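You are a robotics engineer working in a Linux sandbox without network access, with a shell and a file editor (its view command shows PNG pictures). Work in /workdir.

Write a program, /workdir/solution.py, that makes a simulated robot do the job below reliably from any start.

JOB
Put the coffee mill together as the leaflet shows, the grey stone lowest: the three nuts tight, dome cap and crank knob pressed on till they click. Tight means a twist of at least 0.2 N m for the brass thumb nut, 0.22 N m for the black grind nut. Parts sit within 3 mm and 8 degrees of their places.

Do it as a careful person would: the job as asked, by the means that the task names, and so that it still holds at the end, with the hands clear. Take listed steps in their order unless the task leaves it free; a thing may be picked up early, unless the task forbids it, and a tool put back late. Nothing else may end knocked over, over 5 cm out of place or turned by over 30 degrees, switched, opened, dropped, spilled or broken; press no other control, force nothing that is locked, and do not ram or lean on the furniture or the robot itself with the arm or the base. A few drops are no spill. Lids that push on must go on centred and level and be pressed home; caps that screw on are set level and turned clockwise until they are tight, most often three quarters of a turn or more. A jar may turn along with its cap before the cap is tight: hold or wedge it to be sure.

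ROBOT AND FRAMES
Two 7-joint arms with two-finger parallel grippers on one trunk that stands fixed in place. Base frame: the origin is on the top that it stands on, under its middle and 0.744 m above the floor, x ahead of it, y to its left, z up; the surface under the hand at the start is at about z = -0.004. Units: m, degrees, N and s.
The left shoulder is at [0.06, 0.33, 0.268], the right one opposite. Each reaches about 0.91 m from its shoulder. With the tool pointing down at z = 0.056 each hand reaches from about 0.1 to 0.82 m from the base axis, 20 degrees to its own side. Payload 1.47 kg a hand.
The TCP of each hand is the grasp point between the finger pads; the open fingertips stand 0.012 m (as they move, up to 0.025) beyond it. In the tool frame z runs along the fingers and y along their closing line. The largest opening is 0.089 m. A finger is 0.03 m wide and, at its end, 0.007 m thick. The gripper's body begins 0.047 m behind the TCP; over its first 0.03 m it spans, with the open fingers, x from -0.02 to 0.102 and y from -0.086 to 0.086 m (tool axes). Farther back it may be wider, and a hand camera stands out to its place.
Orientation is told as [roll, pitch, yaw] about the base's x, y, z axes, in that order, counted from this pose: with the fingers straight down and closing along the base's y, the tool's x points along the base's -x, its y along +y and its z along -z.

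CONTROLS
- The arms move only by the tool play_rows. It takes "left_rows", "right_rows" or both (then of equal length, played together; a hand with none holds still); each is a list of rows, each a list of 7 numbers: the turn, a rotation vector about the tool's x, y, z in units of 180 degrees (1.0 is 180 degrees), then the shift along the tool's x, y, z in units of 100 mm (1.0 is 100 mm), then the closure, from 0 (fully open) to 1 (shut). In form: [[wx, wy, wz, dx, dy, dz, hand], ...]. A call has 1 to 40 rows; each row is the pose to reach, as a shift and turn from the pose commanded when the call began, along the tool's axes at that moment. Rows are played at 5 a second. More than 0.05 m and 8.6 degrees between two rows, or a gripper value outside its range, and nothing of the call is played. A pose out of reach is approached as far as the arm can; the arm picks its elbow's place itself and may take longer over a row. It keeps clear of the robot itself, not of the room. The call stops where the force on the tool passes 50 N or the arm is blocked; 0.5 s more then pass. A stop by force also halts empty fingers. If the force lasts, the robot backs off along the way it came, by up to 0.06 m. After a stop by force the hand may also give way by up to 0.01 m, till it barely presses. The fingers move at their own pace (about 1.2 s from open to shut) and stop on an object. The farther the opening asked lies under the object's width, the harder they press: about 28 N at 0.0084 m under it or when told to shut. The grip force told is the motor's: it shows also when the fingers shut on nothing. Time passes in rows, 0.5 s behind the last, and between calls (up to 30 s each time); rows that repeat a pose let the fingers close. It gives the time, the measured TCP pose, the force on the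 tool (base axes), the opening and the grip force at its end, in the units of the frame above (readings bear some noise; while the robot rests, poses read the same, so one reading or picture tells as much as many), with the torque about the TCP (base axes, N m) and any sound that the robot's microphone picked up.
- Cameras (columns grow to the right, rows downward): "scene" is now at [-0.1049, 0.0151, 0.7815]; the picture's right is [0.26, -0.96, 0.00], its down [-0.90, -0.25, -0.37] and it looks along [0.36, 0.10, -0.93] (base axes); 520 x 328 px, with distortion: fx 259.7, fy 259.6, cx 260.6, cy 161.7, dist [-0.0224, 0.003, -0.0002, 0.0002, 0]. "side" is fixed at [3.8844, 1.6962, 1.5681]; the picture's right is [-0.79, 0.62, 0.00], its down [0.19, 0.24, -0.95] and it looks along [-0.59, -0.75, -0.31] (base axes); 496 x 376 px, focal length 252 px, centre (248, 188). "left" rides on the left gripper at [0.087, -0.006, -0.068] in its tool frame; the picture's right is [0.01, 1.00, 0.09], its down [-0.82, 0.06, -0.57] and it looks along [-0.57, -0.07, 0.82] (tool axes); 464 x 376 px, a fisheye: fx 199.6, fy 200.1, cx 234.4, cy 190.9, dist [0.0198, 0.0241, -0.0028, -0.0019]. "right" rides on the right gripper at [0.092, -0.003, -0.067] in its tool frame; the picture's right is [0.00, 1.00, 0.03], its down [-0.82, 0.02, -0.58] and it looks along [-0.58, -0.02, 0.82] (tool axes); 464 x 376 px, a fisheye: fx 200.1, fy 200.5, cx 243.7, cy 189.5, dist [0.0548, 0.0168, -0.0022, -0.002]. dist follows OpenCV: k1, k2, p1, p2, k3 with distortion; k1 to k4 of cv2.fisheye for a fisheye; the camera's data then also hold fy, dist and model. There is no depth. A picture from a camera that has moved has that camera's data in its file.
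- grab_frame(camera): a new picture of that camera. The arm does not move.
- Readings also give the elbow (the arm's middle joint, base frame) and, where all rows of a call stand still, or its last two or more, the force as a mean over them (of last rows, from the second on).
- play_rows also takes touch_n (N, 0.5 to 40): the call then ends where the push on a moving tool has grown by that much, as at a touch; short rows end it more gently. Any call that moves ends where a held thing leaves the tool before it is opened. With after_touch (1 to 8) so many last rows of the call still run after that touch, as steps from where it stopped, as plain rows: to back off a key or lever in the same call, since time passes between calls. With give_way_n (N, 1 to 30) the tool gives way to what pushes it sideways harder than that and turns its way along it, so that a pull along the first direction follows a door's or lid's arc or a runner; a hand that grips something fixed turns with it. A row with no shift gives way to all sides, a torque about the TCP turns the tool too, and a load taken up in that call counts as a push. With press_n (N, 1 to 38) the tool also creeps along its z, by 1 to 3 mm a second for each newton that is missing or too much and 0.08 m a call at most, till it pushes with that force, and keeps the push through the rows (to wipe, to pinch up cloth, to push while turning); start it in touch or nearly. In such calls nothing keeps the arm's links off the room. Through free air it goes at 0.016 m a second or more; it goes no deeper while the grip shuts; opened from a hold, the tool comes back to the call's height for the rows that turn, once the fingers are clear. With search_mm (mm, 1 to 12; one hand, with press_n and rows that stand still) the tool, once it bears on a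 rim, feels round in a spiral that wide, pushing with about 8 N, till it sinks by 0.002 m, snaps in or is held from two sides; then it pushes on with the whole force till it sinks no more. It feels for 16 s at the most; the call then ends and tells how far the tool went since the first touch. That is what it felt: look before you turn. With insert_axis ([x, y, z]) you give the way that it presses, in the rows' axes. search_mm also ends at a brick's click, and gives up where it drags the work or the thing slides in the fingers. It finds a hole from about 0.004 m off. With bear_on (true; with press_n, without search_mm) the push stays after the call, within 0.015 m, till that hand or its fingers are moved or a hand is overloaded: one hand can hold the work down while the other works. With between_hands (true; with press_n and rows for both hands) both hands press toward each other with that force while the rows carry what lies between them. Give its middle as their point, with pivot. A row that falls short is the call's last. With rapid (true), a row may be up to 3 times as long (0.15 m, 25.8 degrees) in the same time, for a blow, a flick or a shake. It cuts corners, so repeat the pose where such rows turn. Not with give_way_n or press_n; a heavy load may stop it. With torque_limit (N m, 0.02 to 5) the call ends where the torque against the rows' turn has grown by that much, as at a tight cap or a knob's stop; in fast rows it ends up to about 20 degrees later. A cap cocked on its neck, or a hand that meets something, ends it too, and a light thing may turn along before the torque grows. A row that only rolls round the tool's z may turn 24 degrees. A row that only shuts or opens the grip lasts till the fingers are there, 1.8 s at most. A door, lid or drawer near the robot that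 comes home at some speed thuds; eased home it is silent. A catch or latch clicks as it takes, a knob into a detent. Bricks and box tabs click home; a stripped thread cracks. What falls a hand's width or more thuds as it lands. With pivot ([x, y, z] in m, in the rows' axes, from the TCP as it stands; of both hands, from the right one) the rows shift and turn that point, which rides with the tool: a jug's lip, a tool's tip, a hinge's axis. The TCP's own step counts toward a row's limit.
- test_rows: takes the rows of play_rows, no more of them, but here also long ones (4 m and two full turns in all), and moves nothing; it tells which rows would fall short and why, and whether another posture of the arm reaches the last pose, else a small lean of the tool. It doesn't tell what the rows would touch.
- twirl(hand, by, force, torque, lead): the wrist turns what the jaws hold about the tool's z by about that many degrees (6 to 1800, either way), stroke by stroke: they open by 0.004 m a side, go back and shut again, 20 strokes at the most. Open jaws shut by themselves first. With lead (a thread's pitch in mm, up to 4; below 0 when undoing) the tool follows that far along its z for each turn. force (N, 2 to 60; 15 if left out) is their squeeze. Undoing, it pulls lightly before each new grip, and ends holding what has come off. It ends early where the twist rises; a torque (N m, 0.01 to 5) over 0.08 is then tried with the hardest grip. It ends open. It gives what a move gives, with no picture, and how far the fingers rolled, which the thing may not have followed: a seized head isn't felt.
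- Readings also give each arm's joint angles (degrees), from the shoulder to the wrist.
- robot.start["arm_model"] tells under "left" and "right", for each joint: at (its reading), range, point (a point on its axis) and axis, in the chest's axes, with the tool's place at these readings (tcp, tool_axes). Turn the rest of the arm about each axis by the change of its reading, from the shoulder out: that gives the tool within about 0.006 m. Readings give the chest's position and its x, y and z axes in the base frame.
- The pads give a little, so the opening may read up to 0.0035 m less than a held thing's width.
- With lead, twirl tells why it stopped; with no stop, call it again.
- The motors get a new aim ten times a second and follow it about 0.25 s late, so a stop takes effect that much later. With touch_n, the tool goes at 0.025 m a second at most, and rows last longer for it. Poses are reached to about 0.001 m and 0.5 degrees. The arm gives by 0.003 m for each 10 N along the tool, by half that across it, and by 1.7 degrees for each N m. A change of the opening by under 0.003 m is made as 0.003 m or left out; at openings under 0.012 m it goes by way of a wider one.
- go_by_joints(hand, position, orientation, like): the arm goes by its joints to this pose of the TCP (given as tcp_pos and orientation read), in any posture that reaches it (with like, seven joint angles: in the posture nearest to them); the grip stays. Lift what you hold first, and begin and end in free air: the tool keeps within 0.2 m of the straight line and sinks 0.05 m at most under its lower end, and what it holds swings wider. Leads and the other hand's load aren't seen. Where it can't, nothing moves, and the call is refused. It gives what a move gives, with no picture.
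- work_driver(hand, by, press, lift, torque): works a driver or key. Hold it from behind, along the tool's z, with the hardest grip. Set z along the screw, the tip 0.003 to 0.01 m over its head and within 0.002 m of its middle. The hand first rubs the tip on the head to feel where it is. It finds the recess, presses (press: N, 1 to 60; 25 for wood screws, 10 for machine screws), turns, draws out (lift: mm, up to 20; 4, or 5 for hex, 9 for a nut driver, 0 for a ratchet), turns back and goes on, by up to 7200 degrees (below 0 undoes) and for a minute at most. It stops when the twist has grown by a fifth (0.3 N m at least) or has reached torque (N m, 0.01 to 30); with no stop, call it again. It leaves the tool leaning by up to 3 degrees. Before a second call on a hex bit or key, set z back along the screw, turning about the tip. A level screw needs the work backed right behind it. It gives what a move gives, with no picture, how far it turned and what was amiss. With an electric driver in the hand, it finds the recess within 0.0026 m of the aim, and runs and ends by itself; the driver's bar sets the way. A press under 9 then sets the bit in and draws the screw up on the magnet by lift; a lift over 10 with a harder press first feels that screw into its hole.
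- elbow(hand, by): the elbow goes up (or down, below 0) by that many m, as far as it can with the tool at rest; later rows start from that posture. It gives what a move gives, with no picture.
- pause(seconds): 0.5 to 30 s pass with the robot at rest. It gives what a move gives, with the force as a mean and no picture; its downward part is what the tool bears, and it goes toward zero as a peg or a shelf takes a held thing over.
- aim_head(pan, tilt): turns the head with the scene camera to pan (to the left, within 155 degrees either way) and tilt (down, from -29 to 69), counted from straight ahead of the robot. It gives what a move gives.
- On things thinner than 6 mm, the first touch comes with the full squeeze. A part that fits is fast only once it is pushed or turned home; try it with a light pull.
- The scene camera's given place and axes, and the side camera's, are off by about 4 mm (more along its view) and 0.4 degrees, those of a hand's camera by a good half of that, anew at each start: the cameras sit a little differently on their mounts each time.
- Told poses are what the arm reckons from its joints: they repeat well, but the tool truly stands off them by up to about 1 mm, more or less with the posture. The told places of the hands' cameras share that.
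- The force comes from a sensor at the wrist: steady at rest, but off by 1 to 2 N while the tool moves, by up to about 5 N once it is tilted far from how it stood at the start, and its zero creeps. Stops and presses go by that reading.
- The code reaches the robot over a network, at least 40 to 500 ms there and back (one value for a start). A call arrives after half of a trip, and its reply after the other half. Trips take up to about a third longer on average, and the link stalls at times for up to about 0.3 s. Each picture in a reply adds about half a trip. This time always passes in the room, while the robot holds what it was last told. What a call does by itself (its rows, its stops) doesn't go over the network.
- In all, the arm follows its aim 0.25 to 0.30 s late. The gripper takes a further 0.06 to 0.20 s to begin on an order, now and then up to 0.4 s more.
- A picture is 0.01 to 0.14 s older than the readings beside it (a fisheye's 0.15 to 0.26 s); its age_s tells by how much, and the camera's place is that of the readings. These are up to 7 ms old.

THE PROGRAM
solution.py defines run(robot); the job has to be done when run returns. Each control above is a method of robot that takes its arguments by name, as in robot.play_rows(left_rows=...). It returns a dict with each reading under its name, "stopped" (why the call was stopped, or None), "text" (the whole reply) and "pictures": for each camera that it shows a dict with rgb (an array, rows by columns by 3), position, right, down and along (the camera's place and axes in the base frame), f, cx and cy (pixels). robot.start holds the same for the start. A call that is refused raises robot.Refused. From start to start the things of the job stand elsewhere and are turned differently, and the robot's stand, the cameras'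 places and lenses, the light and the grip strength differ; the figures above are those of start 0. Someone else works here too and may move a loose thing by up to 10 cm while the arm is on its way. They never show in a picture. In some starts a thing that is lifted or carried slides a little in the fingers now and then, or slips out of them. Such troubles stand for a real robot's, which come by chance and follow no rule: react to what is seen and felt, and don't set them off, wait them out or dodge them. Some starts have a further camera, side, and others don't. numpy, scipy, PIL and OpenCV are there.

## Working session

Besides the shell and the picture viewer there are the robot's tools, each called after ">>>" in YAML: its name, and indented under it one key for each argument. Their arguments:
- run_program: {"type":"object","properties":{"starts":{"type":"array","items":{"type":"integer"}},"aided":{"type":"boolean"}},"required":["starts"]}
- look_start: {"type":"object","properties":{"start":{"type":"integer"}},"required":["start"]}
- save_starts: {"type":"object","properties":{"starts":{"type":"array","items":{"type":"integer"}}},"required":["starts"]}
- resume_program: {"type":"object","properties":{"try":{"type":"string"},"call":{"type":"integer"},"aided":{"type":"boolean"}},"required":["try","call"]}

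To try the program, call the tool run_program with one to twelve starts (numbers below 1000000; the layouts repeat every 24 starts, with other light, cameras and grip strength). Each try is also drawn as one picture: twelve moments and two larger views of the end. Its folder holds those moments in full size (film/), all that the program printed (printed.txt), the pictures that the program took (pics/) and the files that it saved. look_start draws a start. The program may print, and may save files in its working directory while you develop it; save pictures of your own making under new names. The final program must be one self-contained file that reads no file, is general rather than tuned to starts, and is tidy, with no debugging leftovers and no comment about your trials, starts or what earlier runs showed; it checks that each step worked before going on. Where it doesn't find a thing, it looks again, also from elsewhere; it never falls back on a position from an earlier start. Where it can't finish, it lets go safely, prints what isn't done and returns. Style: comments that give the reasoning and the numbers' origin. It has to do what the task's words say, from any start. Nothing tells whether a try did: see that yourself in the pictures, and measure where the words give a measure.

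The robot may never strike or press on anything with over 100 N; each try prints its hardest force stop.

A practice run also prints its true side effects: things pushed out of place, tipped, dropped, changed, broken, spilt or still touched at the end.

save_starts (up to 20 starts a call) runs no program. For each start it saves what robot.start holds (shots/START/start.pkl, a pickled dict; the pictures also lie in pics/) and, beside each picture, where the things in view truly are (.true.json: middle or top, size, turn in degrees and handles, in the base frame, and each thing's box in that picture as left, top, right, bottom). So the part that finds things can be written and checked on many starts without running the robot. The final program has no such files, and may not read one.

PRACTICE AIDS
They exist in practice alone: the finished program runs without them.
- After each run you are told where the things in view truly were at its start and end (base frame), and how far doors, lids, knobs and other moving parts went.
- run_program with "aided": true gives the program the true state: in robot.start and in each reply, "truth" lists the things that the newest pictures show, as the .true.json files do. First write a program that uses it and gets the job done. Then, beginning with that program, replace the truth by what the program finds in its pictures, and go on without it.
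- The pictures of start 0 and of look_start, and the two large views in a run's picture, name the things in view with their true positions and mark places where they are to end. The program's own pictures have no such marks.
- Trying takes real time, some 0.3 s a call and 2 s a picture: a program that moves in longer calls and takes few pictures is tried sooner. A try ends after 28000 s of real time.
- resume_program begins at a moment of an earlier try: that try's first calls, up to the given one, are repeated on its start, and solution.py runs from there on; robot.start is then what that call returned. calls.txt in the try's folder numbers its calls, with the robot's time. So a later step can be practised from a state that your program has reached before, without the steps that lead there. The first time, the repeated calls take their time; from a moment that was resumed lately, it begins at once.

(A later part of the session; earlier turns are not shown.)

View /workdir/v/a.png

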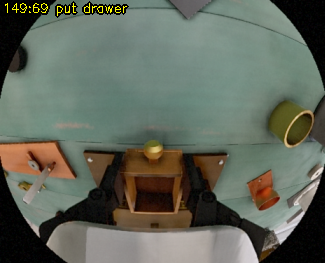

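```bash
cd /workdir && ls && wc -l src/*.py && cat solution.py
```

```text
__pycache__
crop.py
dev.py
ed.py
ex.py
ex_full13.py
ex_top13.py
hl.sh
keep.pkl
lg.sh
lib0.py
mount13.pkl
pics
rs.sh
runs
scenes.pkl
sh.py
shots
solution.py
src
src_031
start0
state13.pkl
sv.py
t1.py
t10.py
t11.py
t12.py
t13.py
t14.py
t15.py
t16.py
t17.py
t18.py
t2.py
t3.py
t4.py
t5.py
t6.py
t7.py
t8.py
t9.py
t_post.py
t_stereo.py
tab.py
v
w100.pkl
w104.pkl
w113.pkl
wm.py
worlds
yw.py
    98 src/a_geom.py
   130 src/b_shape.py
   255 src/c_view.py
   202 src/d_arm.py
    62 src/devlog.py
   146 src/e_parts.py
   173 src/f_scene.py
   184 src/g_world.py
   181 src/h_find.py
   216 src/i_plan.py
   550 src/j_job.py
  2197 total
import sys; sys.path.insert(0,'/workdir/src')
from j_job import *
```

```bash
cd /workdir && cat src/j_job.py | head -330
```

```text
from i_plan import *  # DEV

# ----------------------------------------------------------------------------
# The job
# ----------------------------------------------------------------------------


class Moved(Trouble):
    """A part is not where the plan took it to be."""


class Job:
    TIGHT = 0.32  # N m: the 0.2 and 0.22 asked for, and half as much again
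    LEAST_TIGHT = 0.26  # N m: still enough where the fingers slip on the nut before that
    # Bearing, distance and height of an idle hand. The shoulder's link juts out to the
    # arm's inner side; with the arm turned this far back it is out of the other one's way.
    PARK = 135, 400, 420
    # Bearing, distance and wrist turn for the survey. The hand hides what is behind its
    # camera, so it is turned to and fro until every place shows from at least two of them.
    OUTLOOKS = ((42, 500, 0), (14, 500, 0), (-14, 500, 0), (-42, 500, 0),
                (-65, 265, -70), (-30, 265, -30), (20, 265, 30), (55, 300, 90), (120, 300, -90))
    ROTOR = 'sleeve', 'white stone', 'worm', 'crank'
    DRAG = 4.5  # the grind nut drags the rotor clockwise by 3 to 7 degrees, so that is set back beforehand

    def __init__(self, robot):
        self.robot = robot
        self.arms = [Arm(robot, name) for name in ('left', 'right')]
        self.world = self.planner = None
        self.active = None  # the arm that is not parked
        self.decoys = []  # what was taken for a part, but was not there to be gripped
        self.load = None  # the part in its fingers, and the tool's pose in the part's frame

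    # Getting about

    def park(self):
        arm = self.active
        if arm and self.world:
            bearing, distance, height = self.PARK
            self.travel(arm, arm.from_polar(bearing * arm.outward, distance, height, 0, 0), empty_hand(arm.opening))
        elif arm:
            arm.sweep(*self.PARK)
        self.active = None

    def use(self, arm):
        """Only one arm is over the table at a time."""
        if arm is not self.active:
            self.park()
            self.active = arm

    def way_to(self, arm, goal, hand):
        """A way that is clear of the things and of the robot itself, or None."""
        for way in itertools.islice(self.world.routes(arm, arm.aim, goal, hand), 3):
            self.use(arm)
            if arm.allows([arm.aim, *way, goal]):
                return way
        return None

    def travel(self, arm, goal, hand, opening=None):
        way = self.way_to(arm, goal, hand)
        if way is None:
            log('noway', arm.name, arm.polar(arm.aim), arm.polar(goal), len(list(self.world.routes(arm, arm.aim, goal, hand))))  # DEV
            raise Trouble('there is no clear way')
        arm.go_straight(way[0])
        for pose in way[1:]:
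            arm.hop(pose)
        if opening is not None and abs(arm.opening - opening) > 3:
            arm.grip(opening)
        arm.go_straight(goal)

    def go(self, arm, goal, opening):
        """Takes the empty hand to the goal, with the fingers that far open."""
        self.use(arm)
        self.travel(arm, goal, empty_hand(arm.opening, opening), opening)

    def easiest(self, choices, opening, least=10):
        """Of (arm, tool pose) choices, those that the empty hand can go to, the easiest first."""
        costs = [(self.planner.strain(arm, tool, opening, opening, least) + 2 * (arm is not self.active)
                  + norm(rotation_vector(inverse(arm.aim) @ tool)) / 150, (arm, tool)) for arm, tool in choices]
        for cost, (arm, tool) in sorted(costs, key=first_item):
            if cost < np.inf and self.way_to(arm, tool, empty_hand(arm.opening, opening)):
                yield arm, tool

    def reach_for(self, point, opening, above, arms=None):
        """Brings an upright hand over the point; returns the arm and the pose with the fingertips on the point."""
        self.planner.redraw(())
        tools = [tool_pose(point + UP * (fingertip(opening) + above), side) for side in range(0, 360, 30)]
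        for arm, tool in self.easiest(itertools.product(arms or self.arms, tools), opening, 6):
            self.go(arm, tool, opening)
            return arm, shift(z=-above) @ tool
        raise Trouble('it is out of reach')

    # Looking

    def get_ready(self):
        for arm in self.arms:
            arm.play(arm.line(shift(z=max(0, 400 - arm.aim[2, 3])) @ arm.aim))
        for arm in sorted(self.arms, key=lambda arm: -arm.aim[1, 3] * arm.outward):
            self.use(arm)
            for bearing in max(arm.polar(arm.aim)[0] * arm.outward, -10) + np.array([0, 25, 50]):
                with suppress(Trouble):
                    arm.hop(arm.from_polar(bearing * arm.outward, *self.PARK[1:], 0, 0))
                    break

    def survey(self, steps=(0,)):
        """Pictures of the whole table, from two arcs about each shoulder, over the top of the leaflet."""
        views = []
        for arm in self.arms:
            self.park()
            self.use(arm)
            arm.grip(FULL_OPENING)
            for bearing, distance, twist in self.OUTLOOKS:
                for step in steps:
                    arm.sweep(bearing, distance + step, World.TALLEST + 50, twist, -25)
                    views.append(arm.look())
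        return views

    def look_at(self, point, height, count):
        """Pictures of a point from different sides, the hand about that high above it."""
        self.planner.redraw(())
        choices = [(arm, tool_pose(point, side, tilt) @ shift(z=-height - more)) for arm in self.arms
                   for side in range(0, 360, 30) for tilt, more in ((0, 0), (20, 0), (-25, 70), (-45, 100))]
        views = []
        for _ in range(count):
            for arm, tool in self.easiest(choices, FULL_OPENING):
                self.go(arm, tool, FULL_OPENING)
                views.append(arm.look())
                choices = [choice for choice in choices if choice[1][:3, 1] @ tool[:3, 1] < 0.1]
                break
        return views

    def measure_mill(self, survey):
        """Calibrates each hand's camera on the mill, from all round it and by touching the spindle."""
        world, spindle_tops = self.world, {}
        views = [view for arm in self.arms
                 for view in nearest_views([view for view in survey if view.arm is arm], world.mill[:3, 3], 3)]
        tip = apply(world.mill, UP * SPINDLE_TOP * world.scale)
        for arm in reversed(self.arms):
            bearing = azimuth(tip - arm.shoulder)
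            for twist, tilt in ((-135, 0), (-45, -30), (45, 0), (135, -30), (135, 20), (-45, 20)):
                choices = [(arm, tool_pose(tip + UP * 35, bearing + twist + more, tilt)) for more in (0, -20, 20)]
                for _, tool in self.easiest(choices, FULL_OPENING):
                    self.go(arm, tool, FULL_OPENING)
                    views.append(arm.look())
                    break
            try:
                _, tool = self.reach_for(tip, 0, 20, [arm])
            except Trouble:
                continue  # this arm will not work at the mill
            if arm.feel(shift(z=-15) @ tool, 3, 3) > 0.5:
                spindle_tops[arm] = arm.tool[2, 3] - fingertip(0)
            arm.rise(25)
        world.scale = calibrate(views, self.arms, world.mill, world.scale, spindle_tops)
        world.mill = between(*(arm.mill for arm in self.arms), 0.5)

    def take_stock(self):
        L.tag = 'survey'  # DEV
        if restore(self, Planner): return  # DEV
        self.get_ready()
        for steps in ((0, 40), (60, 100)):
            pairs = self.survey(steps)
            support, mill, scale = find_slab(pairs[::2], BODY, 'dark', -4.0, (15, 15, 4, 5, 0.04))
            if support > 0.3:
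                break
        else:
            raise Trouble('the mill was not found')
        world = self.world = World(pairs, mill, scale)
        self.planner, views = Planner(world, self.arms, self.way_to), pairs[::2]
        L.tag = 'calibrate'  # DEV
        self.measure_mill(views)
        world.board = find_board(views, BOARD.scaled(world.scale), world.table_z)
        world.loose = [Part(kind.scaled(world.scale)) for kind in KINDS]
        world.redraw()
        # Big parts first, and plain ones before doubtful ones: each one found rules out its place.
        by_size = sorted(world.loose, key=lambda part: -np.prod(np.ptp(part.kind.shape.points, axis=0)[:2]))
        for part in by_size:
            score, pose = search(views, world, part.kind)
            part.pose = pose if score > PLAIN_MATCH else None
            log_part('seen', Part(part.kind, pose), score)  # DEV
        for part in by_size:
            if part.kind.name in ON_BOARD and world.board is not None:
                self.confirm(part, views, (apply(world.board, [ON_BOARD[part.kind.name] * world.scale, 0, 0]), 35))
            self.confirm(part, views)
        log_state(self)  # DEV

    def confirm(self, part, views, near=None):
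        """Finds the part in the pictures and makes sure of it from close by."""
        L.tag = 'confirm ' + part.kind.name  # DEV
        wrong = []
        while part.pose is None and len(wrong) < 3:
            score, pose = search(views, self.world, part.kind, near, wrong + self.decoys)
            log_part('guess', Part(part.kind, pose), score)  # DEV
            if score < WEAK_MATCH * 0.7:
                break
            wrong.append(Part(part.kind, pose))
            part.pose = pose
            self.recognise(part, self.look_at(part.middle, 100, 2) or views)
        return part.pose is not None

    def recognise(self, part, views, rests=None):
        """Updates the part's pose from close pictures, or forgets it if the part is not there."""
        score, pose = max((locate(views, self.world, part.kind, part.middle, rest, close=True)
                           for rest in rests or part.kind.rests), key=first_item)
        log_part('close', Part(part.kind, pose), score)  # DEV
        part.pose = pose if score > WEAK_MATCH else None

    def find(self, part):
        """Looks for a part where it was last, and then all over the table."""
        L.tag = 'find ' + part.kind.name  # DEV
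        if part.last_seen is not None:
            spot = np.r_[part.last_seen[:2], self.world.table_z]
            if self.confirm(part, self.look_at(spot, 230, 3), (spot, 200)):
                return
        views = self.survey((np.random.default_rng(int(self.arms[0].reply['clock'])).uniform(0, 80),))
        self.world.redraw()
        if not self.confirm(part, views):
            self.decoys = []
            raise Trouble('it was not found')

    # Taking parts and setting them down

    def pick(self, part, grasp):
        """Takes the part up; returns the tool's pose in the part's frame."""
        arm, kind, planned = grasp.arm, part.kind, part.pose
        L.tag = 'pick ' + kind.name  # DEV
        self.world.redraw()
        self.go(arm, shift(z=HOVER) @ planned @ grasp.hold, grasp.opening)
        part.last_seen = part.middle
        views = [arm.look()]
        self.recognise(part, views, [part.rest])
        if part.pose is None:
            raise Moved('it is no longer there')
        # Of the turns that look alike, take the one that the plan was made for.
        turned = azimuth(part.pose[:3, 1]) - azimuth(planned[:3, 1])
        error = wrap(turned, kind.period_at(part.rest) or 1e-6)
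        part.pose = shift(*part.middle) @ turn(z=error - turned) @ shift(*-part.middle) @ part.pose
        if norm(part.middle - part.last_seen) > 5 or abs(error) > 10:
            raise Moved('it lies otherwise')
        tool = part.pose @ grasp.hold
        arm.go_straight(shift(z=HOVER - 5) @ tool)
        if arm.feel(tool, 5) > 3:
            raise Trouble('the hand met something on its way down')
        views.append(arm.look())
        part.pose = refine(views, kind, part.pose, 1.0)
        log_part('final', part, outline_support(views[1:], kind.shape, part.pose))  # DEV
        # From so low only its edges tell: they come to 0.35 and more, and without it to about 0.1.
        if outline_support(views[1:], kind.shape, part.pose) < 0.25:
            raise Moved('it is not between the fingers')
        arm.grip(0)
        held = inverse(arm.tool) @ part.pose
        if len(kind.sides) <= 4 and kind.name != 'crank' or part.rest % 180:
            held[:3, :3] = grasp.hold[:3, :3].T  # flat faces are squared up by the fingers
        held[1, 3] = -held[1, 2] * kind.height / 2  # and every part is centred
        self.load = part, inverse(held)
        if arm.opening < 3 and kind.name != 'washer':  # the thin washer is easily missed
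            self.decoys.append(Part(kind, part.pose))
        part.pose = None
        self.check_load(arm)
        log_held(self, arm, 'gripped')  # DEV
        arm.rise(30, 10)
        return inverse(held)

    def check_load(self, arm):
        part, hold = self.load
        if not -5 < arm.opening - part.kind.span(hold) < 3:  # the pads give by up to 3.5 mm
            raise Trouble('it is not held')

    def carry(self, arm, pose):
        """Takes the held part to the pose; returns the hold as it is on arrival."""
        part, hold = self.load
        self.world.redraw()
        self.travel(arm, pose @ hold, laden_hand(part.kind, hold))
        self.check_load(arm)
        self.load = part, hold_seen(arm.look(), part.kind, hold)
        log_held(self, arm, 'arrived', hold)  # DEV
        return self.load[1]

    def let_go(self, arm, pose):
        (part, hold), self.load = self.load, None
        arm.grip(max(arm.opening, part.kind.span(hold)) + 10)
        part.pose, part.last_seen = pose, arm.tool[:3, 3]
        return part

    def set_down(self, arm, pose):
        L.tag = 'set ' + self.load[0].kind.name  # DEV
        hold = self.carry(arm, shift(z=30) @ pose)
        arm.go_straight(shift(z=25) @ pose @ hold)
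        arm.feel(shift(z=-8) @ pose @ hold, 3, 4)
        self.let_go(arm, pose).settle(self.world.table_z)
        arm.rise(HOVER, 15)

    def free_hand(self):
        """Sets down what is held, if that can be done, and draws the hand back."""
        arm = self.active
        if arm is None:
            return
        if self.load and arm.opening > 5:
            part, hold = self.load
            try:
                self.check_load(arm)
                arm.feel(shift(z=HOVER) @ arm.aim, 12)
                self.planner.redraw(())
                pose = self.planner.resting_place(Part(part.kind, arm.tool @ inverse(hold)), arm, hold)
                if pose is not None:
                    return self.set_down(arm, pose)
            except Trouble:
                pass
            if self.load and arm.opening > 5:
                arm.feel(shift(z=self.world.table_z - arm.aim[2, 3]) @ arm.aim)
        if self.load:
            self.let_go(arm, None)
        elif arm.closure == 1 and arm.opening > 5:
            arm.grip(arm.opening + 10)
        if arm.aim[2, 3] < World.TALLEST - HOVER:
            arm.play(arm.line(shift(z=HOVER) @ arm.aim, 15))

    # Mounting

    def seats(self, kind):
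        """The poses in the mill's frame that the part may be lowered to."""
        scale = self.world.scale
        if kind.name == 'drawer':
            places = [shift(0, (FRONT + DRAWER_HALF - DRAWER_OUT) * scale, kind.seat + 1)]
        elif kind.name == 'thumb nut':
            taken = [apply(inverse(self.world.mill), part.middle)[0] for part in self.world.mounted]
            places = [shift(x * scale, 0, kind.seat) for x in (STUD_X, -STUD_X) if all(x * other < 900 for other in taken)]
        elif kind.name == 'knob':
            places = [turn(z=self.crank_turn()) @ shift(CRANK_PIN * scale, 0, kind.seat)]
        else:
            places = [shift(z=kind.seat) @ turn(z=self.DRAG if kind.name in self.ROTOR else 0)]
        start = 0 if kind.period else -azimuth((self.world.mill @ places[0])[:3, 0])
```

```bash
cd /workdir && sed -n '331,800p' src/j_job.py
```

```text
        return [place @ turn(z=start + yaw) for place in places for yaw in range(0, 360, kind.period or 15)]

    def thread_on(self, arm, seat):
        """Lowers the held part over its spindle, stud or pin, and lets go of it."""
        part, _ = self.load
        kind = part.kind
        L.tag = 'put ' + kind.name  # DEV
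        clear = self.world.support(seat[:3, 3]) - seat[2, 3] + 6
        hold = self.carry(arm, shift(z=clear + 8) @ seat)
        tool = shift(z=kind.short) @ seat @ hold
        arm.go_straight(shift(z=clear) @ seat @ hold)
        # The holes leave 0.6 mm all round, about as much as the cameras are off.
        # So where the part comes to bear too early, the hand feels round for the hole.
        for spiral in (3, 3, 5, 7, None):
            arm.feel(shift(z=tool[2, 3] - 3 - arm.aim[2, 3]) @ arm.aim)
            self.check_load(arm)
            if arm.tool[2, 3] - tool[2, 3] > 3.5 and spiral:
                arm.play([arm.aim] * 3, press_n=6, search_mm=spiral, insert_axis=(-arm.aim[2, :3]).tolist())
            log('gap', kind.name, spiral, (arm.tool - tool)[:3, 3])  # DEV
            if arm.tool[2, 3] - tool[2, 3] <= 3.5:
                break
        else:
            raise Trouble('it does not go down to its seat')
        log_held(self, arm, 'seated')  # DEV
        self.let_go(arm, self.world.mill @ inverse(arm.mill) @ seat)

    def slide_drawer(self, arm, entry):
        part, _ = self.load
        L.tag = 'put drawer'  # DEV
        scale, inward = self.world.scale, entry[:3, 1]
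        hold = self.carry(arm, shift(z=25) @ entry)
        arm.go_straight(shift(z=15) @ entry @ hold)
        arm.feel(shift(z=-6) @ entry @ hold, 3, 3)
        start = shift(z=1) @ arm.aim
        arm.move([shift(z=4) @ start, start])  # a single millimetre might be left out
        # The slot leaves 1.1 mm on either side. Where a corner catches, try beside it.
        for aside in (0, 1.5, -1.5, 3, -3):
            lane = shift(*entry[:3, 0] * aside) @ start
            arm.go_straight(lane, 10)
            if arm.feel(shift(*inward * (DRAWER_OUT - DRAWER_IN) * scale) @ lane, 6, 3) < 15:
                break
        else:
            arm.go_straight(start, 10)
            raise Trouble('it does not go into its slot')
        home = shift(*inward * DRAWER_OUT * scale - UP) @ entry
        self.let_go(arm, self.world.mill @ inverse(arm.mill) @ home)
        arm.go_straight(shift(*-inward * 4) @ lane)

    def shut_drawer(self, part):
        """Pushes on its knob with the shut fingers: with their edge, or else with their back."""
        self.planner.redraw([part])
        scale, run_up = self.world.scale, DRAWER_IN + 15
        knob = np.array([0, FRONT + DRAWER_HALF - DRAWER_KNOB, PLATE + 15]) * scale + UP * fingertip(0)
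        arms = sorted(self.arms, key=lambda arm: arm is not self.active)
        for arm, (side, thickness) in itertools.product(arms, ((-90, 15), (0, 5.5), (180, 5.5))):
            start, shut, beyond = (arm.mill @ tool_pose(knob - [0, thickness + back, 0], side)
                                   for back in (run_up, 0, -12))
            if (sum(self.planner.strain(arm, tool, 0, 0) for tool in (start, shut)) < np.inf
                    and self.way_to(arm, start, empty_hand(0))):
                break
        else:
            raise Trouble('no hand can push it shut')
        self.go(arm, shift(z=30) @ start, 0)
        arm.feel(start)
        short = arm.feel(beyond, 10, 4) - 12
        log('drawer short', short, side)  # DEV
        if short > 1.5:
            short = arm.feel(beyond, 35, 2) - 12
        arm.go_straight(start)
        if short > 2.5:
            raise Trouble('it does not shut')

    def turning_room(self, part):
        """The arm with the longest free stroke about a nut: (arm, tool at its start, degrees)."""
        self.planner.redraw([part])
        width, strokes = part.kind.width, []
        for arm in self.arms:
            point = apply(arm.mill @ inverse(self.world.mill) @ part.pose, UP * (3 + fingertip(width)))
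            tools = [tool_pose(point, azimuth(point - arm.shoulder) + twist) for twist in range(150, -151, -10)]
            for free, run in itertools.groupby(tools, lambda tool: self.planner.strain(
                    arm, tool, width, width + 10) < np.inf):
                run = list(run)[1:-1]
                if free and len(run) > 3:
                    strokes.append((arm, run[0], 10 * (len(run) - 1)))
        for arm, tool, stroke in sorted(strokes, key=lambda found: -found[2] - 50 * (found[0] is self.active)):
            while stroke >= 30 and self.way_to(arm, tool, empty_hand(width + 10)):
                if self.way_to(arm, tool @ turn(z=stroke), empty_hand(width + 10)):
                    return arm, tool, stroke
                stroke -= 30
        raise Trouble('there is no room to turn it')

    def screw_down(self, part):
        """Runs a nut down its thread of 1 mm pitch, stroke by stroke, and pulls it tight."""
        kind = part.kind
        L.tag = 'screw ' + kind.name  # DEV
        arm, seated, stroke = self.turning_room(part)
        self.go(arm, shift(z=30) @ seated, kind.width + 10)
        start = shift(z=kind.short) @ seated
        if arm.feel(start, 5) > 2:
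            raise Trouble('the fingers do not get round it')
        angles, slack = np.linspace(0, stroke, int(np.ceil(stroke / 20)) + 1), []
        for _ in range(int(12 * 360 / stroke)):  # over twice the turns that the thread takes
            slack.append(arm.twist)
            arm.grip(0)
            if not -5 < arm.opening - kind.width < 3:
                raise Trouble('it is not on its thread')
            sink = min(1 / 360, (start[2, 3] - seated[2, 3]) / stroke)
            if arm.play([start @ turn(z=angle) @ shift(z=sink * angle) for angle in angles[1:]], torque_limit=0.15):
                left = stroke - rotation_vector(inverse(start) @ arm.aim @ turn(z=10))[2] % 360 + 10
                if self.pull_tight(arm, np.median(slack), left + 10):
                    return arm.grip(kind.width + 10)
            arm.grip(kind.width + 10)
            start = start @ shift(z=sink * stroke)
            turned = rotation_vector(inverse(start) @ arm.aim @ turn(z=10))[2] % 360 - 10
            arm.move([start @ turn(z=angle) for angle in np.linspace(turned, 0, int(turned / 20) + 2)[1:]])
        raise Trouble('it does not get tight')

    def pull_tight(self, arm, slack, room):
        """After a stop the arm springs back, so the last of the turn is made in small steps."""
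        twists, most = [], 0.0
        while len(twists) < min(room, 90) / 3 and most < self.TIGHT:
            arm.play([arm.aim @ turn(z=3)])
            twists.append(arm.twist - slack)
            most = max(most, sum(twists[-3:]) / 3)  # single readings scatter by 0.03 N m
        log('twists', np.array(twists), slack)  # DEV
        return most >= (self.LEAST_TIGHT if len(twists) >= 30 else self.TIGHT)

    def press_home(self, part):
        """A part slides in the fingers before it clicks, so the shut fingertips push on its top."""
        L.tag = 'press ' + part.kind.name  # DEV
        top = apply(self.active.mill @ inverse(self.world.mill) @ part.pose, UP * part.kind.height)
        arm, tool = self.reach_for(top, 0, 15)
        arm.feel(shift(z=-5) @ tool, 4, 3)
        first_touch = arm.tool[2, 3]
        for force in (12, 18, 24, 30, 38):
            arm.feel(shift(z=-22) @ tool, force, 1.5)
            clicked = 'snap' in str(arm.reply.get('heard'))
            log('press', force, first_touch - tool[2, 3], arm.tool[2, 3] - tool[2, 3], arm.reply.get('heard'))  # DEV
            if clicked:
                return
        raise Trouble('it does not click')

    def crank_turn(self):
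        """How far the mounted crank is turned from its place."""
        L.tag = 'crank'  # DEV
        crank = next(part for part in self.world.mounted if part.kind.name == 'crank')
        views = self.look_at(apply(crank.pose, [50, 0, 10]), 90, 2)
        if not views:
            raise Trouble('the crank cannot be seen')

        def posed(view, angle):
            return view.arm.mill @ turn(z=angle) @ shift(z=crank.kind.seat)

        rough = max(range(-60, 61), key=lambda angle: sum(
            outline_support([view], crank.kind.shape, posed(view, angle)) for view in views))
        fine, = fit(lambda q: [(view, crank.kind.shape, inverse(view.camera) @ posed(view, rough + q[0]), ())
                                    for view in views], [1.0], (2, 1.5, 1.5))
        crank.pose = self.world.mill @ turn(z=rough + fine) @ shift(z=crank.kind.seat)
        log_part('crank', crank, rough + fine)  # DEV
        return rough + fine

    def carry_out(self, plan):
        log('PLAN', plan.part.kind.name, plan.grasp.arm.name, 'mount' if plan.mounts else plan.goal[:2, 3], round(plan.grasp.cost, 1), plan.grasp.arm.polar(plan.part.pose @ plan.grasp.hold), plan.grasp.arm.polar(self.world.mill @ plan.goal @ plan.grasp.hold))  # DEV
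        arm = plan.grasp.arm
        self.pick(plan.part, plan.grasp)
        if not plan.mounts:
            return self.set_down(arm, self.world.mill @ plan.goal)
        (self.slide_drawer if plan.part.kind.name == 'drawer' else self.thread_on)(arm, arm.mill @ plan.goal)
        self.world.loose.remove(plan.part)
        self.world.mounted.append(plan.part)

    def persist(self, step, done, tries):
        """Repeats a step until it is done; gives up after so many troubles."""
        for _ in range(4 * tries):
            try:
                step()
                if done():
                    return
            except (Trouble, self.robot.Refused) as trouble:
                log('TROUBLE', L.tag, repr(trouble))  # DEV
                self.free_hand()
                tries -= 0.5 if isinstance(trouble, Moved) else 1
                if tries <= 0:
                    raise
        raise Trouble('it gets no nearer to its place')

    def mount(self, part):
        seats = self.seats(part.kind)

        def advance():
            for lost in self.world.loose:
                if lost.pose is None and (lost is part or lost.last_seen is not None):
                    self.find(lost)
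            plan = self.planner.next_move(part, seats)
            if plan is None:
                raise Trouble('no hand can bring it to its place')
            self.carry_out(plan)

        self.persist(advance, lambda: part in self.world.mounted, 6)
        fasten = {'drawer': self.shut_drawer, 'thumb nut': self.screw_down, 'grind nut': self.screw_down,
                  'cap': self.press_home, 'knob': self.press_home}.get(part.kind.name)
        if fasten:
            self.persist(lambda: fasten(part), lambda: True, 3)
        self.free_hand()
        log_state(self)  # DEV


def run(robot):
    robot = Counting(robot)  # DEV
    job, to_do = Job(robot), [kind.name for kind in KINDS]
    try:
        job.take_stock()
        for part in list(job.world.loose):
            job.mount(part)
            to_do.remove(part.kind.name)
    except (Trouble, robot.Refused) as trouble:
        print(f'Stopped at the {to_do[0]}: {trouble}. Not done: {", ".join(to_do)}.')
    with suppress(Trouble):
        job.park()
    log_end(job)  # DEV
```

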